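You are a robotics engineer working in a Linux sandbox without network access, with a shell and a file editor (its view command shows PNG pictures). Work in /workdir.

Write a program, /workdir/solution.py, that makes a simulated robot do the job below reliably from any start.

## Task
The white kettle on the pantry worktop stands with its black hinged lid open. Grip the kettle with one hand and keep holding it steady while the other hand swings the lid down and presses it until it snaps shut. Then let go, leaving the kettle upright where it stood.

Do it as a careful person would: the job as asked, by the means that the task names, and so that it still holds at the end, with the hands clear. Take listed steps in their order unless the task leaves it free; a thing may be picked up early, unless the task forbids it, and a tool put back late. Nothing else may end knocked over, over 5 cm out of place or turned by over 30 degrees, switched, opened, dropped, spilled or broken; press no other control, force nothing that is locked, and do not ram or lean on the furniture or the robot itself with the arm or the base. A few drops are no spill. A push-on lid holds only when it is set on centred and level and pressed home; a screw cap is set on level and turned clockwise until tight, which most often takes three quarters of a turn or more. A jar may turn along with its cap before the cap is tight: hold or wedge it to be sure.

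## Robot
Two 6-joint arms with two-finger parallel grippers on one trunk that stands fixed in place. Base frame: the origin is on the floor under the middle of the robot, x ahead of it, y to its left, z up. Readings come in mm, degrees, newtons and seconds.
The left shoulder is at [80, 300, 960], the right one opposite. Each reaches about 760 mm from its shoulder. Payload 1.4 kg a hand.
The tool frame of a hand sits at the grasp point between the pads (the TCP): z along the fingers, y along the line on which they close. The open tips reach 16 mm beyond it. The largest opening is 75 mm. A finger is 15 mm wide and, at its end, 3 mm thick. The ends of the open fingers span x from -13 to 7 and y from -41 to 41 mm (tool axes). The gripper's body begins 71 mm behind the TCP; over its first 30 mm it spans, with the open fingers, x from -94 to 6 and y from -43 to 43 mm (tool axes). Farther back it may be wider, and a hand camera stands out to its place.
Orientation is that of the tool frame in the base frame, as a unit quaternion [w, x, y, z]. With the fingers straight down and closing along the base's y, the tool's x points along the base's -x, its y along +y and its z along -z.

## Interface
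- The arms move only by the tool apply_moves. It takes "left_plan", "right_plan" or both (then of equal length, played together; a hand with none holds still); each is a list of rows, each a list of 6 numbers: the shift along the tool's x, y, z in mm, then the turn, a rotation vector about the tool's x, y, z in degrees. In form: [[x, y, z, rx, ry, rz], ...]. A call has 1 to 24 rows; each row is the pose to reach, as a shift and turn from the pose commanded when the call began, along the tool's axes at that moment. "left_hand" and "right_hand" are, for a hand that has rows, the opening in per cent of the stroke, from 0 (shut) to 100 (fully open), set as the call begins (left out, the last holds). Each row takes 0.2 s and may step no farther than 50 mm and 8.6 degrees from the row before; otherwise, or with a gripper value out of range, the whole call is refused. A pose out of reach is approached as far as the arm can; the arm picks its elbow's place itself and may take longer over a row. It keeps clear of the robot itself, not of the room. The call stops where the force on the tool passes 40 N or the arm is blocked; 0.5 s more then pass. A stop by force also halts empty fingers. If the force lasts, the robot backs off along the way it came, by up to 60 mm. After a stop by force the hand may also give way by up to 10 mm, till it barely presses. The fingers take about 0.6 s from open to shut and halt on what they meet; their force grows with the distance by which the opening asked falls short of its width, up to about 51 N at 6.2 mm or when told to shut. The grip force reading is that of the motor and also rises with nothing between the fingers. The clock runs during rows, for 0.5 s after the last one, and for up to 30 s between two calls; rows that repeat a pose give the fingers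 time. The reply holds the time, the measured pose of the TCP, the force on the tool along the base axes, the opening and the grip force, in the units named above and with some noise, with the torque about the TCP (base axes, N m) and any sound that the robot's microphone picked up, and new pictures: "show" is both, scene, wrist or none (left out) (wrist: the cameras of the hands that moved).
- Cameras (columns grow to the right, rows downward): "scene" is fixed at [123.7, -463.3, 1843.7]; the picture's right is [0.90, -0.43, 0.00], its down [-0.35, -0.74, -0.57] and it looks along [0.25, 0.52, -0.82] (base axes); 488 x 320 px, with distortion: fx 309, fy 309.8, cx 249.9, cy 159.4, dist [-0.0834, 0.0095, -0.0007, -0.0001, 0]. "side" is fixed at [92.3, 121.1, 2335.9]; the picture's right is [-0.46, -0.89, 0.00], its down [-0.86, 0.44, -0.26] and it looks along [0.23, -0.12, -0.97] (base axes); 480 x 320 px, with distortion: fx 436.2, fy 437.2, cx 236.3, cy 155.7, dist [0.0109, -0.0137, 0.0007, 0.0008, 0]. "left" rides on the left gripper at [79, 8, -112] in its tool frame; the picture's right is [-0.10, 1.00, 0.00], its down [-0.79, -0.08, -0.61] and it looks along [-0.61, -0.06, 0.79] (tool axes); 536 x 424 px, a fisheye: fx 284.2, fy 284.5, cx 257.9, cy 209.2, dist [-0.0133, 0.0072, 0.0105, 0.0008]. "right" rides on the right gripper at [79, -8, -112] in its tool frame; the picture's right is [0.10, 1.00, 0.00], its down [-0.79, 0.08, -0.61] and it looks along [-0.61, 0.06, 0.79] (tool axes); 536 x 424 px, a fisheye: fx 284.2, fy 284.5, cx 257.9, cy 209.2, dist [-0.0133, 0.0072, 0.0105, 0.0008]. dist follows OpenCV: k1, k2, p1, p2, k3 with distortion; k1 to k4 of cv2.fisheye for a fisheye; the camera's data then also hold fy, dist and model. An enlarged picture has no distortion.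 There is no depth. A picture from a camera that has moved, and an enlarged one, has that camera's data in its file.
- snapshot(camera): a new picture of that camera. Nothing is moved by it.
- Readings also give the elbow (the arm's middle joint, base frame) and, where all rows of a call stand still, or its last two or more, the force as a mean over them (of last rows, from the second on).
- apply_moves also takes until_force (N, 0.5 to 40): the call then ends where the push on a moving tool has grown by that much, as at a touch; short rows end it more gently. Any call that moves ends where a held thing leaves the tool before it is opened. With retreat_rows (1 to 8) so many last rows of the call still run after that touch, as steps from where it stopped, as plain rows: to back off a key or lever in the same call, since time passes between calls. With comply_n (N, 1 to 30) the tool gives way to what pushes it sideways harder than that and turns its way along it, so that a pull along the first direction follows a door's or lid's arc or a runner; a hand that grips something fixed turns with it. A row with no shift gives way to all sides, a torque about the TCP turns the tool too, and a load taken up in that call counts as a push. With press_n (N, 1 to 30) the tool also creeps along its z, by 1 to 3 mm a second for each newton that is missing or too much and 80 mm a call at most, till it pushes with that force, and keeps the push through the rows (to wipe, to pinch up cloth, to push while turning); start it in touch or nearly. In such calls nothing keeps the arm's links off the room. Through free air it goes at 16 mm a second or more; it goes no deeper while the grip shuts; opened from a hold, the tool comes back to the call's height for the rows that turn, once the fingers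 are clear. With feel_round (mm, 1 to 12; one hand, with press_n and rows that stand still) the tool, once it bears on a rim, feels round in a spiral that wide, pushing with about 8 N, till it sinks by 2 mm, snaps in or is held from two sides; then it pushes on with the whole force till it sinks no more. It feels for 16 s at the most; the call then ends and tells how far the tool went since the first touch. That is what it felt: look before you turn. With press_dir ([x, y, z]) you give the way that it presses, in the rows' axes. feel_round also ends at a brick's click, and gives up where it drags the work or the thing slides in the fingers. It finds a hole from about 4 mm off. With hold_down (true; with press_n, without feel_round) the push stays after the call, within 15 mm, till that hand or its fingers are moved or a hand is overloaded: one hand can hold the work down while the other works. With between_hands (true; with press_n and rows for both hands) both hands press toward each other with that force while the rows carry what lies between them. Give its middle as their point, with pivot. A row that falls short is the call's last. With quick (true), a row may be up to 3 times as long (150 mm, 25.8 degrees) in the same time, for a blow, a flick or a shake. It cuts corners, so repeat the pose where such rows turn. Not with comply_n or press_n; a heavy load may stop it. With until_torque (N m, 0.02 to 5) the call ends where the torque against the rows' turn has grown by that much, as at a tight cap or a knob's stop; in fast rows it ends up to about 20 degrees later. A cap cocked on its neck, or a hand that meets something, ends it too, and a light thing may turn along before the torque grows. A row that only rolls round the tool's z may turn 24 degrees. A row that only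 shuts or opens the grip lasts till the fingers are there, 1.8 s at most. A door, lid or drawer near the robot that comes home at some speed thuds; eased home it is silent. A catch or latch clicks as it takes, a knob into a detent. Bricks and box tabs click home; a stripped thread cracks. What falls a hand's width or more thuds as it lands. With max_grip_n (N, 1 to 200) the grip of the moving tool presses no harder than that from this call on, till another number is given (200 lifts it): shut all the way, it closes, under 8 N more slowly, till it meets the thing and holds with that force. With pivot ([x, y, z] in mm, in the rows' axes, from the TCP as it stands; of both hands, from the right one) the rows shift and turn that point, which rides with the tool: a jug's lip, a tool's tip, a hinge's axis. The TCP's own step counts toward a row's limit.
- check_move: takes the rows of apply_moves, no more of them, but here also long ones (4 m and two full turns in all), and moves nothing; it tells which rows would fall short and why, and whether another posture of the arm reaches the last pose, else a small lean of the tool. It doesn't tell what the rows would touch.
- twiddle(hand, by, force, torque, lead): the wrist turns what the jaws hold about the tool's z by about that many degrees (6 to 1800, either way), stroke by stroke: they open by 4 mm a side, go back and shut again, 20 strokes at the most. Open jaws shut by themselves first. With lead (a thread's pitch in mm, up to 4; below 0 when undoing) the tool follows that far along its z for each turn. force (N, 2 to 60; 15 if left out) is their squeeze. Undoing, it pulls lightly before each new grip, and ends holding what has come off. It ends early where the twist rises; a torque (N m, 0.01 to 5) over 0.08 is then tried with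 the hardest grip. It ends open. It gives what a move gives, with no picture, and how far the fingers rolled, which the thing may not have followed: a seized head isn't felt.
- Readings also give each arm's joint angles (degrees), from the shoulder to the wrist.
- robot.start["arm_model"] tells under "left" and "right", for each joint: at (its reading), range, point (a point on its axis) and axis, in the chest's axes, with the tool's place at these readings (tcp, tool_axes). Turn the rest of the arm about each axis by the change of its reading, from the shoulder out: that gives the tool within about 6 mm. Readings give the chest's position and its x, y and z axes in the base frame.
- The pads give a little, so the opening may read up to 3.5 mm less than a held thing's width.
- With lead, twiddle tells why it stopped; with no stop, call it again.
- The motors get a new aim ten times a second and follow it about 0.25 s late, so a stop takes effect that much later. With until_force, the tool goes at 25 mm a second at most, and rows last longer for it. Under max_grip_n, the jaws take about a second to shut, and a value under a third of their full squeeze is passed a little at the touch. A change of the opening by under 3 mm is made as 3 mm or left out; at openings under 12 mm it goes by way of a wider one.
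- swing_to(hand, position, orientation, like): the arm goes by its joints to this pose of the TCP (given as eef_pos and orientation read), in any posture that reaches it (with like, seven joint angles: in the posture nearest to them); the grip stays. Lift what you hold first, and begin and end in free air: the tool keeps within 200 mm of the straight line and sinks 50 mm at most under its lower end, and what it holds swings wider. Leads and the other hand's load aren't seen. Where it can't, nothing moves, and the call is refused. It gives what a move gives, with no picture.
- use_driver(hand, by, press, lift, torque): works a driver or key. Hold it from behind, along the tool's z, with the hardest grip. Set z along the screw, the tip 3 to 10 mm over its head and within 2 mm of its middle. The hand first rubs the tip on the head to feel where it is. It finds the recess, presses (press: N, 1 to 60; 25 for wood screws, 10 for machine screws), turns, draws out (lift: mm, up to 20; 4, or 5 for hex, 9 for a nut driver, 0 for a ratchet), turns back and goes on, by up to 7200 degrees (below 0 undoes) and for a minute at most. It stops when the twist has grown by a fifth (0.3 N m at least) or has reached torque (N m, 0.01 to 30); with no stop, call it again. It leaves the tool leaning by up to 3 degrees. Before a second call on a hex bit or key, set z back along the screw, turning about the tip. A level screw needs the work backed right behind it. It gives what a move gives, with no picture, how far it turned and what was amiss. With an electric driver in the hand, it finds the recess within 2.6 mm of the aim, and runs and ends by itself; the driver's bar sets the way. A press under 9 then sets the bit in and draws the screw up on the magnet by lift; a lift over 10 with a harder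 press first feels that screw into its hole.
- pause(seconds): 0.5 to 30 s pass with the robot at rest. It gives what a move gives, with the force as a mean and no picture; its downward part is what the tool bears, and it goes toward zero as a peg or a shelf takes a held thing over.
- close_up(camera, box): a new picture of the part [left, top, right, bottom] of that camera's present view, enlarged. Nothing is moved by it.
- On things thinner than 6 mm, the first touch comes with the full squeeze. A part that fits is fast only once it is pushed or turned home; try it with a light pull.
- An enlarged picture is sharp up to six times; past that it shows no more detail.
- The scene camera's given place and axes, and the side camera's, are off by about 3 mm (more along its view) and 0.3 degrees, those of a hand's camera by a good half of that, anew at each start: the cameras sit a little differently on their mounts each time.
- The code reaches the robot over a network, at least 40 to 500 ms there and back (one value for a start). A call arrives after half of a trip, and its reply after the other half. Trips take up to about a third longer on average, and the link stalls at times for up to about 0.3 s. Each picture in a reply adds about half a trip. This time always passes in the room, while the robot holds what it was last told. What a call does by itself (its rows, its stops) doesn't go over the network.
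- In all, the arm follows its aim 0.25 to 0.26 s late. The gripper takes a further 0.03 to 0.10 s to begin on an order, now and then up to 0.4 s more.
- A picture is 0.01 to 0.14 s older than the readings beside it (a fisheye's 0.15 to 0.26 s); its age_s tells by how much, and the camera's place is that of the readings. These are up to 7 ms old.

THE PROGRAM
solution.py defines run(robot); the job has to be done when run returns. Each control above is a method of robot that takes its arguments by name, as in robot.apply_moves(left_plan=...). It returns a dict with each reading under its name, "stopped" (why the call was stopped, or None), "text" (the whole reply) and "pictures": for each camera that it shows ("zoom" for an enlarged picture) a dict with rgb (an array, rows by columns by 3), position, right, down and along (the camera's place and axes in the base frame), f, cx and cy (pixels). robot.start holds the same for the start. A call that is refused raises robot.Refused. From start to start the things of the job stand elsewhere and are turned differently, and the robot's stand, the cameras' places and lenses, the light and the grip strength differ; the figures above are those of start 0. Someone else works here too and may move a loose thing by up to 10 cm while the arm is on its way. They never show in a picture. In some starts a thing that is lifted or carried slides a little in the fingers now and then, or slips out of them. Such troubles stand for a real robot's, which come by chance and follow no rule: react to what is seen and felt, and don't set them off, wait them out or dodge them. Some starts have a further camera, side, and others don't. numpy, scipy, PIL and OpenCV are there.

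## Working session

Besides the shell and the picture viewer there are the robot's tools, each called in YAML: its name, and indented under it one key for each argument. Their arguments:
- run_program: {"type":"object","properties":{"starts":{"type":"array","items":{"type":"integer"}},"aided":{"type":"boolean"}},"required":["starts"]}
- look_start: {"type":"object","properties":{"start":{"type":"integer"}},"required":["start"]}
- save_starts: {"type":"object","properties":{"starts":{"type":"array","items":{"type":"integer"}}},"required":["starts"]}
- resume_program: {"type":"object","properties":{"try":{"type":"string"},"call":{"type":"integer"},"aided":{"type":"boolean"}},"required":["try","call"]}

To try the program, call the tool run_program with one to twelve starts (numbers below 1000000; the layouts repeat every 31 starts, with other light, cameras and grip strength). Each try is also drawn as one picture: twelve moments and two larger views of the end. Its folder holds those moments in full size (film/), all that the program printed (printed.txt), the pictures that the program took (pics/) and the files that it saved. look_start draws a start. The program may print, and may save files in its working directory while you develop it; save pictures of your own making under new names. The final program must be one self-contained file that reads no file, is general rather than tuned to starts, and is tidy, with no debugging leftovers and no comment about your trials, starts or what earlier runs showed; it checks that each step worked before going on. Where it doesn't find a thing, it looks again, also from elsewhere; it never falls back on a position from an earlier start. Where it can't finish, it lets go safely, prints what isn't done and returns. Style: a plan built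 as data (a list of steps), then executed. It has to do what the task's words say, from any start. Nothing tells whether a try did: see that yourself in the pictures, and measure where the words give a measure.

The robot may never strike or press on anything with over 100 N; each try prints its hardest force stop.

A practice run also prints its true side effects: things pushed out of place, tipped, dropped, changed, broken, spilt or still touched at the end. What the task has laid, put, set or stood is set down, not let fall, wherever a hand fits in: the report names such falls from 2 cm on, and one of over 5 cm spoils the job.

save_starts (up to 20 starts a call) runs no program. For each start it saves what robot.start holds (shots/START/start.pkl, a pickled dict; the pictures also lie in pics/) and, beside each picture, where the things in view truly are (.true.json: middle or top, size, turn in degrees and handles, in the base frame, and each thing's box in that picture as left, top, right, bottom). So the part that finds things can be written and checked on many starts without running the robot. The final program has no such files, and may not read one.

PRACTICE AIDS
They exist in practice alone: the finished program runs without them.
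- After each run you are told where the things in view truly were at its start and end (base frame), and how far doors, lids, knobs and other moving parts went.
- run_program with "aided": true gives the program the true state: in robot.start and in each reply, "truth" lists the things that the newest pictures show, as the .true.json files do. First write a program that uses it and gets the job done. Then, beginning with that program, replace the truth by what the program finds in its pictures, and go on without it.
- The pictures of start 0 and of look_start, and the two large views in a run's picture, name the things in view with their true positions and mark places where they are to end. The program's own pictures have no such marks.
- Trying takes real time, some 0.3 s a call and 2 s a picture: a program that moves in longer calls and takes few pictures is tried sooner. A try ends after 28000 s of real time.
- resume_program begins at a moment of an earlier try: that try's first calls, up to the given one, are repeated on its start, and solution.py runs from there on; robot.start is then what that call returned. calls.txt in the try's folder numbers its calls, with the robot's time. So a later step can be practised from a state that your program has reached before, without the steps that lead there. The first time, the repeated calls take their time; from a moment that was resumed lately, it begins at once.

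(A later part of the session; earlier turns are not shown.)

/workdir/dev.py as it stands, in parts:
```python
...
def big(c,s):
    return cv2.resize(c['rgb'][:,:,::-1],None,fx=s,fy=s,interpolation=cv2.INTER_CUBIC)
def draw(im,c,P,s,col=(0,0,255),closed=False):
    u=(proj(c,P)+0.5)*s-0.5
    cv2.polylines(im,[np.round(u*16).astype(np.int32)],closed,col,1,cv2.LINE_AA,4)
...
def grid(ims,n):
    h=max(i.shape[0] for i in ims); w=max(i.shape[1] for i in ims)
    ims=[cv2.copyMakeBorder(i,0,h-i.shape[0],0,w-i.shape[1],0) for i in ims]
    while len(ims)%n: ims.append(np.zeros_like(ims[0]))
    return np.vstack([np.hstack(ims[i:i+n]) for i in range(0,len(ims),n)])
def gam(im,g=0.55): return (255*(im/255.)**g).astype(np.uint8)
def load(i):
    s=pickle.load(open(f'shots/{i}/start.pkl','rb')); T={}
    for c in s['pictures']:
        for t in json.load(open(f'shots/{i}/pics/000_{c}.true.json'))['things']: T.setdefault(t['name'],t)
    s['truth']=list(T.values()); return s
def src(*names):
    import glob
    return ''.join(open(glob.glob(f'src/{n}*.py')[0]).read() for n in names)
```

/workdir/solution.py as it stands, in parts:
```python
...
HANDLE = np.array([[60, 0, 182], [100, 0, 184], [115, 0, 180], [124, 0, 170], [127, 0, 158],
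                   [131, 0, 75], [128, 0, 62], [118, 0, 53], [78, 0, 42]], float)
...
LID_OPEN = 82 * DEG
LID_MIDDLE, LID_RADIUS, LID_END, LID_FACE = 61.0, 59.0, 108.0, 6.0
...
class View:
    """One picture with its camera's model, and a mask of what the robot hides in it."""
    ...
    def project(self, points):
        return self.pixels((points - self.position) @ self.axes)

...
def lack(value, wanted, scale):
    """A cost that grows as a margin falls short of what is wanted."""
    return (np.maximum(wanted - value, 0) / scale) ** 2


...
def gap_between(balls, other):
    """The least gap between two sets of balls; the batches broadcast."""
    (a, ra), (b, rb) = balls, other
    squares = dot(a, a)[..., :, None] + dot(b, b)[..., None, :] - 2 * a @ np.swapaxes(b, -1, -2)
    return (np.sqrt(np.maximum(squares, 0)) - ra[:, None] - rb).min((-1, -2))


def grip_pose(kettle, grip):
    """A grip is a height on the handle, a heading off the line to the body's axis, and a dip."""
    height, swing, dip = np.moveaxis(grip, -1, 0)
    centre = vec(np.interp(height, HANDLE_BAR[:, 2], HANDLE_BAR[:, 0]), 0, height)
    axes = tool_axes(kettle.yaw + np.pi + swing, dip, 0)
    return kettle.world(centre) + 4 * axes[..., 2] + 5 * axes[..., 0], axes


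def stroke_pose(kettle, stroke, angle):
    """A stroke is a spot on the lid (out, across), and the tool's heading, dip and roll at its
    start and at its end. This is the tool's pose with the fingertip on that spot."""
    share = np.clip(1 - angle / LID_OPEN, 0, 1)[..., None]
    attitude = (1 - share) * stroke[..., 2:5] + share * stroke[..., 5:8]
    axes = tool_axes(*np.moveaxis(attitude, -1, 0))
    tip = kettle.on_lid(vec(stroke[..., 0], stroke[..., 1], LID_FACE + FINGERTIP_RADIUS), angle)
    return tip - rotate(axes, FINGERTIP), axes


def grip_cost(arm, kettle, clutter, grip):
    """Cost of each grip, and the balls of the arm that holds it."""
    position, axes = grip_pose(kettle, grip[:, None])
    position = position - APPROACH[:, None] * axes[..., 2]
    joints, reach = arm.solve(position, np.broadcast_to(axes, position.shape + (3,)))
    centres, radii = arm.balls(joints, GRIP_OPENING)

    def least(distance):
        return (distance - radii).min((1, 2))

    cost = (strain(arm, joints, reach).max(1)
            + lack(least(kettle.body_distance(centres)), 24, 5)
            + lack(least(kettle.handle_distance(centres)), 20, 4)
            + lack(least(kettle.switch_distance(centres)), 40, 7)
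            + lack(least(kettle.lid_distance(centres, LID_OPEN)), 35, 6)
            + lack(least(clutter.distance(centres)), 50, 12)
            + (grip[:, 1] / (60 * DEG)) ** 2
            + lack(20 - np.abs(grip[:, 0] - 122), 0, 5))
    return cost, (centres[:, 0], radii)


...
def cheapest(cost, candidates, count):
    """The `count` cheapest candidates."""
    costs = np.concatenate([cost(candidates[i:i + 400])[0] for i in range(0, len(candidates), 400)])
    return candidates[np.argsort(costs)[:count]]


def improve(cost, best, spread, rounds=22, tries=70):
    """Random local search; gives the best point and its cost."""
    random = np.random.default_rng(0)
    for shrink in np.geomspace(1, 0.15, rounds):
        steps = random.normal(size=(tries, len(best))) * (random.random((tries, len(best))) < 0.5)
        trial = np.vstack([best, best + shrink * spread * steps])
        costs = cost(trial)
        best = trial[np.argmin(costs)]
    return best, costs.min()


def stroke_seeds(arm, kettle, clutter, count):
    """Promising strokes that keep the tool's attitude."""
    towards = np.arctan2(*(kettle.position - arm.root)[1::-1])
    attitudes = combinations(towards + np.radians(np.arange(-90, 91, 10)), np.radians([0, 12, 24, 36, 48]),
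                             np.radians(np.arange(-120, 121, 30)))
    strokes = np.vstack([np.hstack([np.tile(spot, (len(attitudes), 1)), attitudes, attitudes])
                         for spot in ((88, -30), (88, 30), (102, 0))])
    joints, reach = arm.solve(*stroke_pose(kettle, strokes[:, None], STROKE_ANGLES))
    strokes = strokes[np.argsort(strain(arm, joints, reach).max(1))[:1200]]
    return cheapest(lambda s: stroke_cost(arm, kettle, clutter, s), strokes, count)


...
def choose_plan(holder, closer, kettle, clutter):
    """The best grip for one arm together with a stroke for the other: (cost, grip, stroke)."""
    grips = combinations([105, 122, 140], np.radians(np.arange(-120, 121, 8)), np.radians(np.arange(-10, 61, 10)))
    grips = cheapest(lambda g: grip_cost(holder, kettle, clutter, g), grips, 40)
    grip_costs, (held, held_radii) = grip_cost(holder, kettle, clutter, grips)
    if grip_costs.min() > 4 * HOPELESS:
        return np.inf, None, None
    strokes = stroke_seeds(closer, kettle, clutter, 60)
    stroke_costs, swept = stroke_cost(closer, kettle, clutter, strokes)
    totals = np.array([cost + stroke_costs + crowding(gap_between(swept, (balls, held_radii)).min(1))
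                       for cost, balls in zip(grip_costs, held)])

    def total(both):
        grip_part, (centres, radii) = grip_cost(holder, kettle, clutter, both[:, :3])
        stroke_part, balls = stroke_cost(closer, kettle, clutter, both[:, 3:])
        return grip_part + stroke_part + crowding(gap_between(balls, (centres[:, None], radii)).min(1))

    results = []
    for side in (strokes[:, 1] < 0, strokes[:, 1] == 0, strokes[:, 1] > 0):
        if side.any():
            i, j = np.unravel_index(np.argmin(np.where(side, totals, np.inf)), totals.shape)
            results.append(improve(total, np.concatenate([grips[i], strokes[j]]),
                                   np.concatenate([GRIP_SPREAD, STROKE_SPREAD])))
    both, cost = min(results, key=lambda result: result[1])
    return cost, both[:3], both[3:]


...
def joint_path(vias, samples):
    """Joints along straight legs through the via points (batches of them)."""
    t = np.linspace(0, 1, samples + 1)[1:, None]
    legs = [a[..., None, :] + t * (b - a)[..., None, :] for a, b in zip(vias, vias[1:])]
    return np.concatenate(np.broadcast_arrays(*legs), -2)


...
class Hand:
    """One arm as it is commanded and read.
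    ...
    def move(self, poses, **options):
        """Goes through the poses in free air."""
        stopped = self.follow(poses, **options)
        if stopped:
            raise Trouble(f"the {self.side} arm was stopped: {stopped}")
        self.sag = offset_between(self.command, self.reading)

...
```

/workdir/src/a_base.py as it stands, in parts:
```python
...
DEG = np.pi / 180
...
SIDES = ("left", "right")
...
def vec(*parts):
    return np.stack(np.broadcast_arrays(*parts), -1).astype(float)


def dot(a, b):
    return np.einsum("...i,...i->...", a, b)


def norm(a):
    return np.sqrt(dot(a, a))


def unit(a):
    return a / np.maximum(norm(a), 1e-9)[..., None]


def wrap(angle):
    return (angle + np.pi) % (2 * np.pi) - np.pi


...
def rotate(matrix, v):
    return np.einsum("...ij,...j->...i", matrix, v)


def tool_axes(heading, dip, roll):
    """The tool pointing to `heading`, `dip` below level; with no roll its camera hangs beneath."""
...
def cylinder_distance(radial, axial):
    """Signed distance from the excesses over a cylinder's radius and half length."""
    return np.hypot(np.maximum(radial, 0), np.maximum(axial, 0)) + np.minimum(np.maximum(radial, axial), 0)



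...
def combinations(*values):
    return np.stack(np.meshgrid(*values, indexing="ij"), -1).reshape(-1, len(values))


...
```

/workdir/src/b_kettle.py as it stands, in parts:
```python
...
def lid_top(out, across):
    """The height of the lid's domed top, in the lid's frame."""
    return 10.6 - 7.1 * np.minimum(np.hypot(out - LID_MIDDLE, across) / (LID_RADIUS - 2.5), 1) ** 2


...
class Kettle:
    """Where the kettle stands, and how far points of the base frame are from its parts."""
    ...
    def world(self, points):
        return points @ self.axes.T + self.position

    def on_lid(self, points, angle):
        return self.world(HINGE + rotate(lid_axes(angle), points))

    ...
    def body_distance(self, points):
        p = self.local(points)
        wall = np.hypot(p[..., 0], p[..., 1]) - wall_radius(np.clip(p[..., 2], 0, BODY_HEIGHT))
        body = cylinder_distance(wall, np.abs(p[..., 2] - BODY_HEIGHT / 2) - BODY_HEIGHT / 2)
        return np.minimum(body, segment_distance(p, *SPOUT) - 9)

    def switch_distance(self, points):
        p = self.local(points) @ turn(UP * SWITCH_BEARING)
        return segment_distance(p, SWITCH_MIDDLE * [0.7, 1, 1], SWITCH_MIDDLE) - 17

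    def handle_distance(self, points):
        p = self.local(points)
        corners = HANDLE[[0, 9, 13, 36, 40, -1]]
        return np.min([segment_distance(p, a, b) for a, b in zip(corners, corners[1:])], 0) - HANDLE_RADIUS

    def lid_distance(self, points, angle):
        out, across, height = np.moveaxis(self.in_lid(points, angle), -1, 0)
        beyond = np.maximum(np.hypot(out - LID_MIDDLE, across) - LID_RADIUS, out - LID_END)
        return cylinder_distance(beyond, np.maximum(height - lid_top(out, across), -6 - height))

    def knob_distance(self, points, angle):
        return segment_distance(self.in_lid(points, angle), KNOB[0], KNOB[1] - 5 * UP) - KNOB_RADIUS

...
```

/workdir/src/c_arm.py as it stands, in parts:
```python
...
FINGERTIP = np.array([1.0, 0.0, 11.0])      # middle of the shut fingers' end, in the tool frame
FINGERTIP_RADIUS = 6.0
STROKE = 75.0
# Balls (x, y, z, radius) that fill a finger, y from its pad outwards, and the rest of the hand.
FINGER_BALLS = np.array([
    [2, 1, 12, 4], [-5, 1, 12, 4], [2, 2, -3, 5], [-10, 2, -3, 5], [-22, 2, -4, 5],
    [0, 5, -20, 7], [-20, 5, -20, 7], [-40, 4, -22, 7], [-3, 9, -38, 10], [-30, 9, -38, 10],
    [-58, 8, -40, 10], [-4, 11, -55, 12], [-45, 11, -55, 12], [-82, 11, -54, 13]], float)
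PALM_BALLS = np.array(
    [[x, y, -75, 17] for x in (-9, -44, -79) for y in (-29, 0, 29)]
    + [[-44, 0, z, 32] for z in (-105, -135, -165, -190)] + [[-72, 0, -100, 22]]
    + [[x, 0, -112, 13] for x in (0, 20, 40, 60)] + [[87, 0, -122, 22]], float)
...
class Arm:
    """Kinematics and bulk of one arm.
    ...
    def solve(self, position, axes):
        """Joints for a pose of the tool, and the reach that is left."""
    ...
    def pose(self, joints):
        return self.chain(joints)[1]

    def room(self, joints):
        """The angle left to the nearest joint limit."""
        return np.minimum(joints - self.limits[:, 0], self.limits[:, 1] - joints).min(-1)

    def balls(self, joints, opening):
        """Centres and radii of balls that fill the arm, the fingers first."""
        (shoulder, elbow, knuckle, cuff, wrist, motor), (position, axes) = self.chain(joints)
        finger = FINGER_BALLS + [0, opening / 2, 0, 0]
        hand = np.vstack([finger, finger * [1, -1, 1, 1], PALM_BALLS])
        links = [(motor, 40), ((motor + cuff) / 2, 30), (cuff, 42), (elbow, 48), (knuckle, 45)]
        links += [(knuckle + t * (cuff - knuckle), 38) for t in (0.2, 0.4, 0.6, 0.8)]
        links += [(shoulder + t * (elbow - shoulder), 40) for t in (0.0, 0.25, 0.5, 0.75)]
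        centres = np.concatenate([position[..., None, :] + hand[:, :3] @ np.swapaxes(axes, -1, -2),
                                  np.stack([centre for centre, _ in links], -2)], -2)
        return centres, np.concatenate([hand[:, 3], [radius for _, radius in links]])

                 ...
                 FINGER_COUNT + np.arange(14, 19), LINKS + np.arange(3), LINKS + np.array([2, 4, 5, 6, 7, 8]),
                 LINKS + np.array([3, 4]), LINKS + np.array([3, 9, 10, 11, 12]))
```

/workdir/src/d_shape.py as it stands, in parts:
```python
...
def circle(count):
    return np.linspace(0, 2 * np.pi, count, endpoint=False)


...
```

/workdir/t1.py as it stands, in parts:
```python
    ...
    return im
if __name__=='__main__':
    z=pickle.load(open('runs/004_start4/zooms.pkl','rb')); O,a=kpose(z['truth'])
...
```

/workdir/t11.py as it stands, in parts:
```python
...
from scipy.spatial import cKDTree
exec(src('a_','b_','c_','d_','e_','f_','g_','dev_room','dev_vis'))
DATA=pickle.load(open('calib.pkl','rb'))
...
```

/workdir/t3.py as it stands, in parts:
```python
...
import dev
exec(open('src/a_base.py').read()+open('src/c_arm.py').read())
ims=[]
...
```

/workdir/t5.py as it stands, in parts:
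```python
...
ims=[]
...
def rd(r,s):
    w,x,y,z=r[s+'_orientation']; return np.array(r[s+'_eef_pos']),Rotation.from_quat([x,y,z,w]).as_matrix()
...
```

```bash
cd /workdir; cat > src/f_plan.py <<'EOF'


# ---------------------------------------------------------------- choosing the grip and the stroke

GRIP_OPENING = 62.0
APPROACH = np.array([0.0, 30.0, 60.0, 90.0])                 # distances back from the grip
STROKE_ANGLES = np.radians([99, 82, 62, 42, 21, 3])          # of the lid, as the fingertip sweeps it
BEHIND_LID = STROKE_ANGLES[0]
PRESS_MOMENT = 2100.0       # N mm about the hinge that the plan must allow for
HOPELESS = 60.0


def lack(value, wanted, scale):
    """A cost that grows as a margin falls short of what is wanted."""
    return (np.maximum(wanted - value, 0) / scale) ** 2


def strain(arm, joints, reach):
    return (lack(reach, 35, 10) + lack(arm.room(joints), 16 * DEG, 4 * DEG)
            + lack(-np.abs(joints[..., 4]), -55 * DEG, 20 * DEG))


def gap_between(balls, other):
    """The least gap between two sets of balls; the batches broadcast."""
    (a, ra), (b, rb) = balls, other
    squares = dot(a, a)[..., :, None] + dot(b, b)[..., None, :] - 2 * a @ np.swapaxes(b, -1, -2)
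    return (np.sqrt(np.maximum(squares, 0)) - ra[:, None] - rb).min((-1, -2))


def grip_pose(kettle, grip):
    """A grip is a height on the handle, a heading off the line to the body's axis, and a dip."""
    height, swing, dip = np.moveaxis(grip, -1, 0)
    bar = HANDLE[38:10:-1]
    centre = vec(np.interp(height, bar[:, 2], bar[:, 0]), 0, height)
    axes = tool_axes(kettle.yaw + np.pi + swing, dip, 0)
    return kettle.world(centre) + 4 * axes[..., 2] + 5 * axes[..., 0], axes


def stroke_pose(kettle, stroke, angle):
    """A stroke is a spot on the lid (out, across), and the tool's heading, dip and roll at its
    start and at its end. This is the tool's pose with the fingertip on that spot."""
    share = np.clip(1 - angle / LID_OPEN, 0, 1)[..., None]
    attitude = (1 - share) * stroke[..., 2:5] + share * stroke[..., 5:8]
    axes = tool_axes(*np.moveaxis(attitude, -1, 0))
    out, across = stroke[..., 0], stroke[..., 1]
    tip = kettle.on_lid(vec(out, across, lid_top(out, across) + FINGERTIP_RADIUS), angle)
    return tip - rotate(axes, FINGERTIP), axes


def grip_cost(arm, kettle, clutter, grip):
    """Cost of each grip, and the balls of the arm that holds it."""
    position, axes = grip_pose(kettle, grip[:, None])
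    position = position - APPROACH[:, None] * axes[..., 2]
    joints, reach = arm.solve(position, np.broadcast_to(axes, position.shape + (3,)))
    centres, radii = arm.balls(joints, GRIP_OPENING)
    doubt = np.clip(0.08 * norm(centres - position[:, :, None]) - 3, 0, 20)

    def least(distance):
        return (distance - radii - doubt).min((1, 2))

    cost = (strain(arm, joints, reach).max(1)
            + lack(least(kettle.body_distance(centres)), 16, 4)
            + lack(least(kettle.handle_distance(centres)), 14, 4)
            + lack(least(kettle.switch_distance(centres)), 30, 7)
            + lack(least(kettle.lid_distance(centres, LID_OPEN)), 25, 6)
            + lack(least(centres[..., 2] - kettle.position[2]), 35, 8)
            + lack(least(clutter.distance(centres)), 30, 12)
            + (grip[:, 1] / (70 * DEG)) ** 2
            + lack(20 - np.abs(grip[:, 0] - 122), 0, 5))
    return cost, (centres[:, 0], radii)


def stroke_cost(arm, kettle, clutter, stroke):
    """Cost of each stroke, and the balls of the arm along it and, last, as commanded to press."""
    position, axes = stroke_pose(kettle, stroke[:, None], STROKE_ANGLES)
    joints, reach = arm.solve(position, axes)
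    preload = arm.preload(joints[:, -1]) * PRESS_MOMENT / np.maximum(stroke[:, :1], 40)
    pressing = joints[:, -1] + preload
    swept, radii = arm.balls(np.concatenate([joints, pressing[:, None]], 1), 0)
    centres = swept[:, :-1]
    angles = np.minimum(STROKE_ANGLES, LID_OPEN)[:, None]
    from_tip = norm(centres - (position + rotate(axes, FINGERTIP))[:, :, None])
    wanted = np.minimum(0.25 * from_tip - 6, 26)
    scale = 2 + 0.15 * np.maximum(wanted, 0)
    flat = np.minimum(kettle.lid_distance(centres, angles), kettle.body_distance(centres)) - radii
    raised = np.minimum(kettle.knob_distance(centres, angles), kettle.handle_distance(centres)) - radii
    out, across = stroke[:, 0], stroke[:, 1]
    inside = np.minimum(LID_RADIUS - np.hypot(out - LID_MIDDLE, across), LID_END - out)
    cost = (strain(arm, joints, reach).max(1)
            + lack(arm.room(pressing), 8 * DEG, 3 * DEG) + dot(preload, preload) / (30 * DEG) ** 2
            + lack(flat, wanted, scale).max((1, 2))
            + lack(raised, np.maximum(wanted, 13), scale + 2).max((1, 2))
            + lack(inside, 20, 3)
            + lack((clutter.distance(centres) - radii).min((1, 2)), 45, 12)
            + dot(*[stroke[:, 2:5] - stroke[:, 5:8]] * 2) / (55 * DEG) ** 2)
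    return cost, (swept, radii)


def crowding(swept, held):
    """The cost of the two arms coming near each other."""
    gaps = gap_between(swept, held)
    return lack(gaps[..., :-1].min(-1), 50, 10) + lack(gaps[..., -1], 35, 10)


def cheapest(cost, candidates, count):
    """The `count` cheapest candidates."""
    costs = np.concatenate([cost(candidates[i:i + 400])[0] for i in range(0, len(candidates), 400)])
    return candidates[np.argsort(costs)[:count]]


def improve(cost, best, spread, rounds=22, tries=70):
    """Random local search; gives the best point and its cost."""
    random = np.random.default_rng(0)
    for shrink in np.geomspace(1, 0.15, rounds):
        steps = random.normal(size=(tries, len(best))) * (random.random((tries, len(best))) < 0.5)
        trial = np.vstack([best, best + shrink * spread * steps])
        costs = cost(trial)
        best = trial[np.argmin(costs)]
    return best, costs.min()


def stroke_seeds(arm, kettle, clutter, count):
    """Promising strokes that keep the tool's attitude."""
    towards = np.arctan2(*(kettle.position - arm.root)[1::-1])
    attitudes = combinations(towards + np.radians(np.arange(-90, 91, 10)), np.radians([0, 12, 24, 36, 48]),
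                             np.radians(np.arange(-120, 121, 30)))
    strokes = np.vstack([np.hstack([np.tile(spot, (len(attitudes), 1)), attitudes, attitudes])
                         for spot in ((80, -33), (80, 33))])
    joints, reach = arm.solve(*stroke_pose(kettle, strokes[:, None], STROKE_ANGLES))
    strokes = strokes[np.argsort(strain(arm, joints, reach).max(1))[:900]]
    return cheapest(lambda s: stroke_cost(arm, kettle, clutter, s), strokes, count)


GRIP_SPREAD = np.array([8, 8 * DEG, 8 * DEG])
STROKE_SPREAD = np.array([5, 6] + [12 * DEG, 10 * DEG, 22 * DEG] * 2)


def choose_plan(holder, closer, kettle, clutter):
    """The best grip for one arm together with a stroke for the other: (cost, grip, stroke)."""
    grips = combinations([105, 122, 140], np.radians(np.arange(-120, 121, 8)), np.radians(np.arange(-10, 61, 10)))
    grips = cheapest(lambda g: grip_cost(holder, kettle, clutter, g), grips, 40)
    grip_costs, (held, held_radii) = grip_cost(holder, kettle, clutter, grips)
    if grip_costs.min() > 4 * HOPELESS:
        return np.inf, None, None
    strokes = stroke_seeds(closer, kettle, clutter, 60)
    stroke_costs, swept = stroke_cost(closer, kettle, clutter, strokes)
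    totals = np.array([cost + stroke_costs + crowding(swept, (balls, held_radii))
                       for cost, balls in zip(grip_costs, held)])

    def total(both):
        grip_part, (centres, radii) = grip_cost(holder, kettle, clutter, both[:, :3])
        stroke_part, balls = stroke_cost(closer, kettle, clutter, both[:, 3:])
        return grip_part + stroke_part + crowding(balls, (centres[:, None], radii))

    results = []
    for side in (strokes[:, 1] < 0, strokes[:, 1] > 0):
        if side.any():
            i, j = np.unravel_index(np.argmin(np.where(side, totals, np.inf)), totals.shape)
            results.append(improve(total, np.concatenate([grips[i], strokes[j]]),
                                   np.concatenate([GRIP_SPREAD, STROKE_SPREAD]), rounds=34))
    both, cost = min(results, key=lambda result: result[1])
    return cost, both[:3], both[3:]
EOF
python3 - <<'EOF'
s=open('src/c_arm.py').read()
s=s.replace('''    def balls(self, joints, opening):''','''    def preload(self, joints):
        """How far to command the soft joints on, for each newton that the fingertip is to press down."""
        position, axes = self.pose(joints[..., None, :] + 1e-4 * np.eye(7, 6, -1))
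        heights = (position + rotate(axes, FINGERTIP))[..., 2]
        return (heights[..., :1] - heights[..., 1:]) / 1e-4 / STIFFNESS

    def balls(self, joints, opening):''').replace('STROKE = 75.0\n','STROKE = 75.0\nSTIFFNESS = np.array([80e3, 80e3, 80e3, 10e3, 10e3, 10e3])      # of the joints, N mm a radian\n')
open('src/c_arm.py','w').write(s)
EOF
cat > src/dev_room.py <<'EOF'

class TrueRoom:
    """dev only: the room's things from the truth"""
    def __init__(self, truth):
        b=[t for t in truth if t['name']=='bread roll'][0]['centre']
        self.o=np.array([b[0]-498,b[1]-240,0.])
        self.boxes=dict(cof=((690,-440,0),(950,-260,1245)),press=((630,210,0),(960,560,1015)),wall=((1000,-2000,0),(1500,2000,3000)),mugh=((505,-325,925),(525,-290,995)),mw=((600,680,0),(1000,1200,1200)))
        self.cyl=dict(mug=(498,-260,40,1005),roll=(498,240,42,962),base=(798,-32,85,935),plate=(498,480,100,930))
    def parts(self,p):
        p=p-self.o; out={}
        for n,(lo,hi) in self.boxes.items():
            d=np.maximum(np.array(lo)-p,p-np.array(hi)); out[n]=norm(np.maximum(d,0))+np.minimum(d.max(-1),0)
        for n,(x,y,r,z) in self.cyl.items():
            out[n]=cylinder_distance(np.hypot(p[...,0]-x,p[...,1]-y)-r,np.abs(p[...,2]-(z+910)/2)-(z-910)/2)
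        return out
    def distance(self,p): return np.min(list(self.parts(p).values()),0)

def true_kettle(tr):
    k=[t for t in tr if t['name']=='kettle'][0]
    l=[t for t in tr if t['name']=='kettle lid']
    a=np.radians(k['yaw'])
    if l:
        ax=l[0]['axis']; a=a+0.5*wrap(np.arctan2(-ax[0],ax[1])-a)
    return Kettle([k['centre'][0]-31.5*np.cos(a),k['centre'][1]-31.5*np.sin(a),k['foot_top_z'][0]],a)
EOF
cat > t4.py <<'EOF'
from dev import *
import time,sys
exec(src('a_','b_','c_','f_','dev_room'))
class Nothing:
    def distance(self,p): return np.full(p.shape[:-1],500.)
def report(holder,closer,k,room,g,st):
    p,R=grip_pose(k,g); j,re=holder.solve(p-APPROACH[:,None]*R[:,2],np.broadcast_to(R,(4,3,3))); C,r=holder.balls(j,GRIP_OPENING)
    p2,R2=stroke_pose(k,st[None],STROKE_ANGLES); j2,re2=closer.solve(p2,R2); c,(C2,r2)=stroke_cost(closer,k,room,st[None]); C2=C2[0]
    cl=min(((d-r).min(),n) for n,d in room.parts(C).items()); gaps=gap_between((C2,r2),(C[0],r)); pre=closer.preload(j2[-1])*PRESS_MOMENT/st[0]
    return (f"h{g[0]:.0f} sw{g[1]/DEG:.0f} dip{g[2]/DEG:.0f} re{re.min():.0f} rm{holder.room(j).min()/DEG:.0f} body{(k.body_distance(C)-r).min():.0f} hd{(k.handle_distance(C)-r).min():.0f} sw{(k.switch_distance(C)-r).min():.0f} {cl[1]}{cl[0]:.0f} low{(C[:,:-4,2]-r[:-4]).min()-910:.0f} c{grip_cost(holder,k,room,g[None])[0][0]:.0f}"
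      f" | {st[:2].round().astype(int)} {(st[2:]/DEG).round().astype(int)} re{re2.min():.0f} rm{closer.room(j2).min()/DEG:.0f}/{closer.room(j2[-1]+pre)/DEG:.0f} c{c[0]:.0f} gap{gaps[:-1].min():.0f}/{gaps[-1]:.0f}").replace('  ',' ').replace('  ',' ')
if __name__=='__main__':
  for i in map(int,sys.argv[2:]):
    s=load(i); k=true_kettle(s['truth']); room=TrueRoom(s['truth']); A={x:Arm(x,s) for x in SIDES}
    t=time.time(); res=[]
    for h,c in (SIDES,SIDES[::-1]):
        res.append((*choose_plan(A[h],A[c],k,room if sys.argv[1]=='t' else Nothing()),h,c))
    res.sort(key=lambda r:r[0]); cost,g,st,h,c=res[0]
    print(i,f'y{k.yaw/DEG:.0f} {h[0]} {cost:.0f}/{res[1][0]:.0f}',report(A[h],A[c],k,room,g,st),flush=True)
EOF
export OMP_NUM_THREADS=1 OPENBLAS_NUM_THREADS=1; time (python3 t4.py t $(seq 0 2 30) > a.txt & python3 t4.py t $(seq 1 2 30) > b.txt; wait); sort -n a.txt b.txt
```

```text
0 y0 r 45/48 h100 sw-89 dip6 re34 rm7 body13 hd15 sw40 mug21 low-1 c45 | [ 79 -35] [-69 7 -59 -73 9 -62] re51 rm27/35 c1 gap102/107
1 y-86 r 33/42 h133 sw-63 dip0 re188 rm39 body16 hd14 sw85 mug30 low20 c33 | [83 32] [ 1 4 -2 14 6 8] re34 rm30/35 c1 gap50/60
2 y-79 r 34/48 h118 sw-24 dip15 re58 rm16 body27 hd16 sw93 mugh25 low38 c34 | [85 31] [ 1 0 65 8 1 68] re35 rm31/32 c1 gap50/81
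3 y-133 r 32/33 h116 sw0 dip33 re189 rm59 body42 hd17 sw95 mug107 low81 c32 | [85 31] [-62 23 -16 -74 22 -19] re36 rm34/28 c1 gap63/141
4 y174 l 32/32 h113 sw-3 dip14 re195 rm46 body39 hd17 sw93 roll170 low30 c32 | [ 84 -32] [65 -2 48 69 -2 47] re35 rm30/29 c1 gap61/111
5 y-153 r 32/32 h115 sw-4 dip14 re196 rm44 body38 hd17 sw94 mug165 low32 c31 | [85 29] [-63 13 -21 -64 16 -26] re35 rm32/39 c1 gap85/118
6 y-69 r 35/53 h121 sw-78 dip-0 re175 rm36 body17 hd15 sw55 mug23 low6 c34 | [79 36] [ 1 5 -6 15 1 0] re32 rm26/28 c1 gap50/75
7 y79 l 33/69 h109 sw42 dip15 re202 rm36 body19 hd16 sw105 roll38 low30 c32 | [ 85 -30] [ 2 10 -69 -2 7 -72] re61 rm30/36 c1 gap52/81
8 y-10 r 43/66 h99 sw-87 dip8 re83 rm8 body14 hd16 sw44 mug23 low2 c43 | [ 79 -35] [-80 3 -59 -81 2 -60] re40 rm25/28 c1 gap101/108
9 y-119 r 32/34 h103 sw-9 dip20 re268 rm32 body35 hd17 sw85 mug58 low34 c32 | [85 31] [-11 13 61 -4 11 59] re40 rm31/42 c1 gap52/36
10 y-133 r 33/33 h116 sw-2 dip-0 re258 rm26 body39 hd17 sw97 mug76 low1 c32 | [83 32] [-16 12 55 -12 23 53] re34 rm52/36 c1 gap77/35
11 y-109 r 32/35 h112 sw-16 dip23 re177 rm42 body31 hd16 sw89 mug39 low52 c32 | [85 31] [ 0 6 37 11 4 38] re45 rm29/33 c1 gap54/35
12 y-94 r 32/40 h115 sw-18 dip25 re152 rm34 body30 hd16 sw91 mug40 low60 c32 | [84 31] [-2 9 57 7 6 56] re67 rm30/35 c1 gap50/60
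13 y98 l 32/41 h127 sw31 dip-1 re217 rm35 body23 hd16 sw114 roll39 low10 c32 | [ 85 -31] [ -4 7 -48 -14 5 -48] re55 rm30/34 c1 gap56/44
14 y172 l 32/32 h119 sw0 dip24 re179 rm46 body41 hd17 sw98 mug189 low62 c32 | [ 85 -31] [65 4 39 71 6 42] re43 rm30/35 c1 gap66/110
15 y90 l 33/38 h104 sw45 dip20 re196 rm49 body18 hd16 sw100 roll38 low35 c32 | [ 85 -31] [ 2 8 -37 -6 5 -44] re40 rm31/35 c1 gap50/63
16 y166 l 32/32 h110 sw-1 dip8 re231 rm36 body39 hd17 sw91 roll140 low13 c32 | [ 84 -31] [64 12 29 69 15 33] re38 rm31/41 c1 gap95/111
17 y-12 r 37/94 h102 sw-86 dip5 re79 rm13 body15 hd15 sw44 cof40 low-1 c36 | [ 79 -34] [-80 2 -54 -79 0 -54] re34 rm17/18 c1 gap103/106
18 y-113 r 32/42 h108 sw-2 dip24 re98 rm33 body39 hd17 sw90 mug49 low50 c32 | [80 34] [ 3 -1 35 12 2 37] re44 rm32/35 c1 gap53/34
19 y-165 l 32/33 h131 sw-19 dip21 re41 rm32 body31 hd17 sw103 mug103 low65 c32 | [ 85 -30] [57 9 9 61 9 12] re36 rm31/37 c1 gap50/47
20 y85 l 33/41 h131 sw65 dip-1 re201 rm35 body16 hd15 sw111 roll37 low14 c33 | [ 84 -30] [ -3 5 -2 -15 11 -9] re35 rm31/38 c1 gap51/51
21 y54 l 36/84 h118 sw82 dip-1 re152 rm35 body17 hd15 sw98 roll28 low-1 c34 | [ 76 -37] [-12 0 6 -12 4 -1] re34 rm26/30 c2 gap48/87
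22 y149 l 33/33 h105 sw-3 dip30 re199 rm52 body39 hd17 sw88 roll165 low62 c32 | [ 85 -30] [66 19 22 72 22 24] re35 rm32/25 c1 gap77/129
23 y179 r 32/32 h102 sw1 dip27 re85 rm33 body40 hd17 sw87 roll167 low51 c32 | [85 31] [-64 12 -31 -64 13 -34] re35 rm31/40 c1 gap51/86
24 y73 l 35/61 h123 sw80 dip-3 re203 rm30 body18 hd15 sw102 roll33 low-1 c34 | [ 82 -35] [ 4 -1 6 -12 2 -6] re32 rm26/28 c2 gap48/68
25 y-175 r 32/32 h111 sw0 dip31 re71 rm44 body41 hd17 sw92 roll160 low71 c32 | [84 31] [-61 9 -43 -62 9 -43] re38 rm30/37 c1 gap52/87
26 y108 l 33/35 h119 sw30 dip9 re218 rm39 body24 hd16 sw107 roll38 low25 c32 | [ 84 -32] [ 0 0 -35 -10 2 -36] re37 rm30/32 c1 gap53/36
27 y-159 r 32/32 h108 sw-2 dip9 re296 rm21 body39 hd17 sw90 mug159 low13 c31 | [85 31] [-73 12 -19 -75 13 -23] re34 rm31/40 c1 gap98/122
28 y25 l 80/inf h102 sw98 dip5 re49 rm40 body6 hd11 sw83 roll-5 low-1 c64 | [84 32] [ 46 -1 -2 66 3 -20] re37 rm33/35 c17 gap101/159
29 y161 l 32/32 h137 sw1 dip16 re285 rm32 body41 hd17 sw111 roll147 low58 c31 | [ 84 -31] [81 15 18 82 17 20] re34 rm31/38 c1 gap66/130
30 y-132 r 33/34 h121 sw5 dip-1 re304 rm17 body37 hd17 sw102 mug58 low3 c32 | [84 31] [-7 6 35 -2 7 36] re79 rm34/47 c1 gap68/35
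real	1m4.461s
user	1m58.982s
sys	0m8.224s
```

```bash
cd /workdir; sed -i 's/for t in (0.0, 0.25, 0.5, 0.75)\]/for t in (0.3, 0.55, 0.8)]/; s/LINKS + np.array(\[3, 9, 10, 11, 12\])/LINKS + np.array([3, 9, 10, 11])/' src/c_arm.py; sed -i 's/C\[:,:-4,2\]-r\[:-4\]/C[...,2]-r/' t4.py; export OMP_NUM_THREADS=1 OPENBLAS_NUM_THREADS=1; (python3 t4.py t 0 1 2 6 8 17 21 24 28 20 13 > a.txt & python3 t4.py n 0 1 2 6 8 17 21 24 28 20 13 7 9 11 12 15 > b.txt; wait); cat a.txt; echo; cut -d'|' -f1 b.txt
```

```text
0 y0 r 35/39 h120 sw-89 dip6 re28 rm7 body14 hd8 sw41 mug20 low19 c35 | [ 78 -35] [-69 11 -81 -72 8 -86] re45 rm28/36 c1 gap87/114
1 y-86 r 3/23 h116 sw-61 dip16 re149 rm56 body16 hd13 sw95 mug32 low39 c2 | [82 33] [-13 9 16 15 9 27] re34 rm31/37 c1 gap49/48
2 y-79 r 3/39 h135 sw-24 dip15 re50 rm16 body28 hd16 sw106 mugh26 low54 c2 | [83 32] [ 3 -1 50 9 2 55] re37 rm29/30 c1 gap52/78
6 y-69 r 13/45 h126 sw-31 dip13 re24 rm13 body24 hd16 sw99 mug2 low40 c12 | [80 35] [ 2 -1 57 11 -4 64] re32 rm28/25 c1 gap52/94
8 y-10 r 30/62 h102 sw-88 dip13 re59 rm13 body14 hd8 sw48 mug20 low17 c29 | [ 79 -35] [-83 -2 -46 -85 -10 -43] re49 rm22/12 c1 gap91/102
17 y-12 r 26/89 h142 sw-82 dip0 re69 rm7 body18 hd3 sw53 cof42 low28 c24 | [ 72 -37] [-78 6 -77 -77 0 -72] re32 rm19/20 c1 gap86/110
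21 y54 l 12/81 h123 sw53 dip22 re28 rm27 body17 hd10 sw109 roll7 low59 c10 | [ 78 -37] [-17 -3 7 -18 1 5] re33 rm19/20 c2 gap45/116
24 y73 l 5/55 h122 sw40 dip28 re31 rm28 body21 hd11 sw114 roll22 low72 c4 | [ 82 -35] [ -1 -4 8 -11 7 6] re32 rm28/33 c2 gap48/115
28 y25 l 63/inf h121 sw85 dip10 re5 rm26 body16 hd6 sw98 roll-12 low29 c47 | [83 36] [48 -2 4 67 10 11] re37 rm32/39 c16 gap86/140
20 y85 l 2/26 h127 sw24 dip30 re34 rm29 body28 hd13 sw111 roll33 low74 c1 | [ 85 -30] [ 1 4 -30 -11 1 -37] re38 rm31/32 c1 gap47/75
13 y98 l 1/25 h116 sw23 dip30 re110 rm49 body28 hd15 sw104 roll38 low74 c0 | [ 81 -34] [ 1 17 -7 -6 35 -11] re34 rm35/14 c1 gap55/35

0 y0 r 33/37 h102 sw-91 dip11 re27 rm12 body11 hd9 sw39 mug13 low11 c37 
1 y-86 r 1/23 h108 sw-23 dip29 re36 rm31 body28 hd16 sw85 mug-22 low62 c26 
2 y-79 r 1/33 h107 sw-28 dip27 re45 rm29 body25 hd16 sw84 mugh17 low56 c4 
6 y-69 r 1/45 h112 sw-43 dip20 re62 rm28 body19 hd16 sw89 mug-30 low45 c33 
8 y-10 r 23/46 h102 sw-84 dip14 re28 rm13 body16 hd9 sw56 cof2 low19 c33 
17 y-12 r 18/66 h119 sw-81 dip10 re31 rm11 body17 hd9 sw62 cof-5 low27 c33 
21 y54 l 3/81 h111 sw51 dip20 re33 rm24 body17 hd15 sw102 roll-9 low43 c17 
24 y73 l 1/55 h111 sw41 dip21 re74 rm26 body19 hd16 sw106 roll-7 low45 c15 
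28 y25 l 37/inf h141 sw80 dip-0 re11 rm16 body18 hd5 sw115 roll-25 low27 c50 
20 y85 l 1/26 h103 sw21 dip29 re36 rm28 body29 hd16 sw95 roll6 low58 c8 
13 y98 l 1/25 h125 sw12 dip23 re107 rm32 body34 hd17 sw105 roll17 low65 c4 
7 y79 l 1/52 h109 sw17 dip31 re56 rm17 body31 hd16 sw97 roll17 low69 c3 
9 y-119 r 1/6 h105 sw-1 dip28 re199 rm33 body40 hd17 sw88 mug60 low58 c0 
11 y-109 r 1/13 h107 sw-3 dip28 re124 rm34 body39 hd17 sw88 mug9 low60 c6 
12 y-94 r 1/32 h108 sw-3 dip33 re65 rm19 body39 hd17 sw89 mug1 low73 c10 
15 y90 l 1/23 h103 sw10 dip32 re49 rm17 body35 hd16 sw91 roll13 low65 c5 
```

```bash
cd /workdir; cat t5.py t3.py t2.py; cat > t12.py <<'EOF'
from dev import *
exec(src('a_','b_','c_','d_','e_','f_','g_','dev_room','dev_vis'))
D=pickle.load(open('runs/005_start10/log.pkl','rb')); L=D['log']; reply=dict(D['start']); ims=[]
for i,e in enumerate(L):
    reply.update(e['r'])
    for n,c in (e['r'].get('pictures') or {}).items():
        if i in (5,9,16,22):
            p,R=rd(reply,n); op=reply[n+'_opening']; im=gam(big(c,1.7),.4); print(i,op)
            f=FINGER_BALLS+[0,op/2,0,0]
            for b in np.vstack([f,PALM_BALLS[:9]]):
                ctr=p+R@b[:3]; d=unit(ctr-c['position']); a=unit(np.cross(d,[.3,.5,.8])); t=circle(24)[:,None]
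                draw(im,c,ctr+b[3]*(np.cos(t)*a+np.sin(t)*np.cross(d,a)),1.7,(0,255,0) if b[2]>-70 else (0,0,255),True)
            ims.append(im[250:])
cv2.imwrite('pics/z.png',grid(ims,2))
EOF
python3 t12.py
```

```text
from dev import *
exec(src('a_','b_','c_','f_','g_','dev_room'))
D=pickle.load(open('runs/005_start10/log.pkl','rb')); L=D['log']; k=true_kettle(D['start']['truth'])
def outline(im,c,s,k,ang):
    t=np.linspace(0,2*np.pi,60)
    for z,r in BODY: draw(im,c,k.world(vec(r*np.cos(t),r*np.sin(t),z)),s,(0,255,0))
    draw(im,c,k.world(HANDLE),s,(0,255,0)); draw(im,c,k.on_lid(vec(LID_MIDDLE+LID_RADIUS*np.cos(t),LID_RADIUS*np.sin(t),0),ang),s,(0,255,255)); draw(im,c,k.on_lid(KNOB,ang),s,(0,0,255))
ims=[]
for i,e in enumerate(L):
    P=e['r'].get('pictures') or {}
    for n,c in P.items():
        if (e['tag'],n) in (('ready','left'),('pre2','right'),('app0','right'),('lidpre','left'),('behind','left'),('a25','left')):
            ang=[t for t in e['r']['truth'] if t['name']=='kettle lid'][0]['now']*DEG
            im=gam(big(c,1.1),.7); outline(im,c,1.1,k,ang); cv2.putText(im,f"{i} {e['tag']}",(5,20),0,.6,(0,0,255),2); ims.append(im)
cv2.imwrite('pics/z.png',grid(ims,3))
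# stiffness
arm=Arm('left',D['start'])
def rd(r,s):
    w,x,y,z=r[s+'_orientation']; return np.array(r[s+'_eef_pos']),Rotation.from_quat([x,y,z,w]).as_matrix()
cmd=rd(D['start'],'left')
for i,e in enumerate(L):
    if 'left_plan' in e['kw']:
        row=np.array(e['kw']['left_plan'][-1]); cmd=(cmd[0]+cmd[1]@row[:3],cmd[1]@turn(row[3:]*DEG))
        q=arm.solve(*rd(e['r'],'left'))[0]; qc=arm.solve(*cmd)[0]; p=arm.pose(q)
        J=np.array([offset_between(p,arm.pose(q+1e-5*np.eye(6)[j]))/1e-5 for j in range(6)]); J[:,:3]/=1000
        tau=-J@np.concatenate([e['r']['left_ft_force'],e['r']['left_ft_torque']])
        if i>18: print(i,e['tag'],'dq',((qc-q)/DEG).round(1),'tau',tau.round(2),'z',round(p[0][2],1))
from dev import *
import dev
exec(open('src/a_base.py').read()+open('src/c_arm.py').read())
ims=[]
for i in (4,21,2,18):
    s=pickle.load(open(f'shots/{i}/start.pkl','rb'))
    c=s['pictures']['scene']; im=gam(big(c,2))
    for side in SIDES:
        a=Arm(side,s); q=s[side+'_orientation']; R=Rotation.from_quat([q[1],q[2],q[3],q[0]]).as_matrix(); p=np.array(s[side+'_eef_pos'])
        j,m=a.solve(p,R); 
        print(side,np.round(j/DEG,1),s[side+'_joint angles'],np.round(a.pose(j)[0]-p,2),np.round(a.limits/DEG).tolist() if i in(4,2) else '',np.round(a.lengths,1),np.round(a.offset,1))
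        C,r=a.balls(j,75)
        for P,rr in zip(C,r):
            u=proj(c,P)*2; cv2.circle(im,(int(u[0]),int(u[1])),int(2*rr*c['f']/np.linalg.norm(P-c['position'])),(0,255,0),1)
    ims.append(im)
cv2.imwrite('pics/z.png',grid(ims,2))
from t1 import *
from scipy.spatial.transform import Rotation as Ro
s=pickle.load(open('shots/13/start.pkl','rb'))
q=s['right_orientation']; R=Ro.from_quat([q[1],q[2],q[3],q[0]]).as_matrix(); p=np.array(s['right_eef_pos'])
i1=rect(s['pictures']['right'],p+6*R[:,0],R[:,1],R[:,2],(-100,100),(-120,40),3)
s=pickle.load(open('shots/11/start.pkl','rb'))
def top(c,z,xr=(350,1050),yr=(-550,450),sc=0.8):
    ys=np.arange(yr[1],yr[0],-1/sc); xs=np.arange(xr[1],xr[0],-1/sc)
    Y,X=np.meshgrid(ys,xs); u=proj(c,np.stack([X,Y,0*X+z],-1)).astype(np.float32)
    im=gam(cv2.remap(c['rgb'][:,:,::-1].copy(),u[...,0],u[...,1],cv2.INTER_CUBIC))
    for x in range(400,xr[1],100):
        v=int((xr[1]-x)*sc); cv2.line(im,(0,v),(im.shape[1],v),(0,200,0),1); cv2.putText(im,str(x),(0,v),0,.4,(0,0,255))
    for y in range(-500,yr[1],100):
        v=int((yr[1]-y)*sc); cv2.line(im,(v,0),(v,im.shape[0]),(0,200,0),1); cv2.putText(im,str(y),(v,10),0,.4,(0,0,255))
    return im
s2=pickle.load(open('shots/12/start.pkl','rb'))
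cv2.imwrite('pics/z.png',grid([i1,top(s2['pictures']['side'],910)],2))
print(s2['pictures']['side']['position'])
5 75.0
9 70.0
16 23.2
22 0.0
```

View /workdir/pics/z.png

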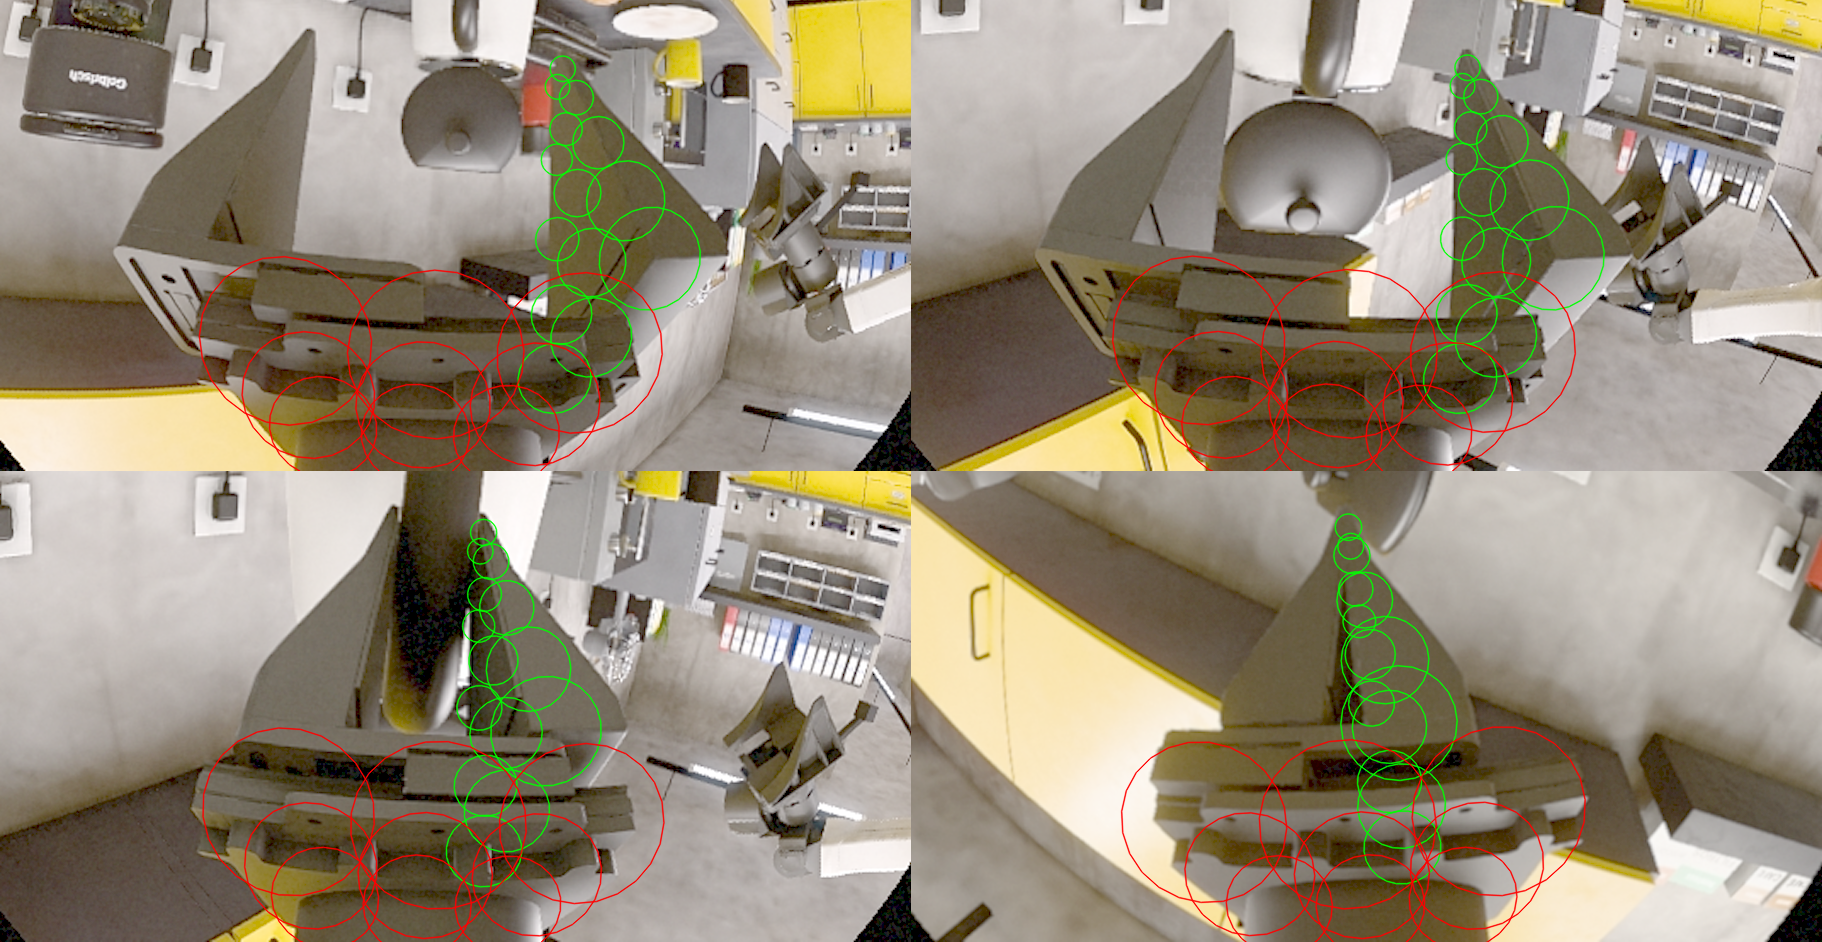

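```bash
cd /workdir; cat > src/dev_exp4.py <<'EOF'
import pickle
class Station:
    def __init__(self, robot):
        self.robot, self.reply = robot, dict(robot.start); self.log=[]; self.tag=''
    def call(self, name, **kw):
        r=getattr(self.robot,name)(**kw); self.reply={**self.reply,**r}
        self.log.append(dict(name=name,kw=kw,r=r,tag=self.tag)); return r

def run(robot):
    S=Station(robot); H={s:Hand(S,s) for s in SIDES}
    try: job(S,H)
    except Exception as e:
        import traceback; traceback.print_exc()
    pickle.dump(dict(start=robot.start,log=S.log),open('log.pkl','wb'))

def job(S,H):
    pics=dict(S.reply['pictures'])
    for h in H.values():
        p,R=h.reading
        if p[2]<990: h.move([(np.array([p[0],p[1],985]),R)],step=40)
    def go(h,pose):
        q=h.arm.solve(*pose)[0]; print(h.side,(q/DEG).round())
        h.move(list(zip(*h.arm.pose(joint_path([h.joints,q],8)))),step=40)
    L,R=H['left'],H['right']
    go(L,(np.array([330,290,1090.]),tool_axes(-45*DEG,35*DEG,0)))
    for pose in ((np.array([440,-300,1130.]),tool_axes(10*DEG,5*DEG,0)),(np.array([420,-200,1130.]),tool_axes(60*DEG,5*DEG,0)),(np.array([440,-300,1130.]),tool_axes(10*DEG,5*DEG,90*DEG))):
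        go(R,pose); S.call('pause',seconds=0.5); S.call('snapshot',camera='right'); S.call('snapshot',camera='left')
        for c in ('scene','side'):
            p,A=R.reading; m=View(pics[c]).project(p+A@[-10,0,-130]); w=pics[c]['f']*290/norm(p-pics[c]['position']); H_,W_=pics[c]['rgb'].shape[:2]
            S.call('close_up',camera=c,box=[int(max(m[0]-w,0)),int(max(m[1]-w/1.5,0)),int(min(m[0]+w,W_)),int(min(m[1]+w/1.5,H_))])
EOF
cat src/{a_,b_,c_,d_,e_,f_,g_}*.py src/dev_room.py src/dev_exp4.py > solution.py; python3 -c "
from dev import *
for i in range(31): print(i,np.round(load(i)['pictures']['scene']['position']),end='; ')"
```

```text
0 [ 124. -463. 1844.]; 1 [ 335.  507. 1884.]; 2 [ 385.  564. 1858.]; 3 [ 504.  545. 1834.]; 4 [ 346.  748. 1577.]; 5 [  21.  567. 1680.]; 6 [  -9.  794. 1985.]; 7 [  98. -427. 1860.]; 8 [-250. -764. 2038.]; 9 [ 533.  503. 1861.]; 10 [ 520. -547. 1872.]; 11 [   3.  711. 2066.]; 12 [-156.  496. 1621.]; 13 [ -88. -470. 1682.]; 14 [  68. -607. 2161.]; 15 [-111. -545. 1597.]; 16 [ 157.  532. 1801.]; 17 [-168.  754. 1954.]; 18 [ 695.  699. 1656.]; 19 [ 154.  649. 1676.]; 20 [ 124. -560. 1760.]; 21 [ -81. -805. 1924.]; 22 [ 617.  595. 1759.]; 23 [  92. -639. 1659.]; 24 [ 308. -490. 1887.]; 25 [ 120.  617. 1696.]; 26 [  -25. -1149.  2222.]; 27 [  99.  480. 1816.]; 28 [-172. -668. 1928.]; 29 [ 420.  541. 1925.]; 30 [ 661.  464. 1858.]; 
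```

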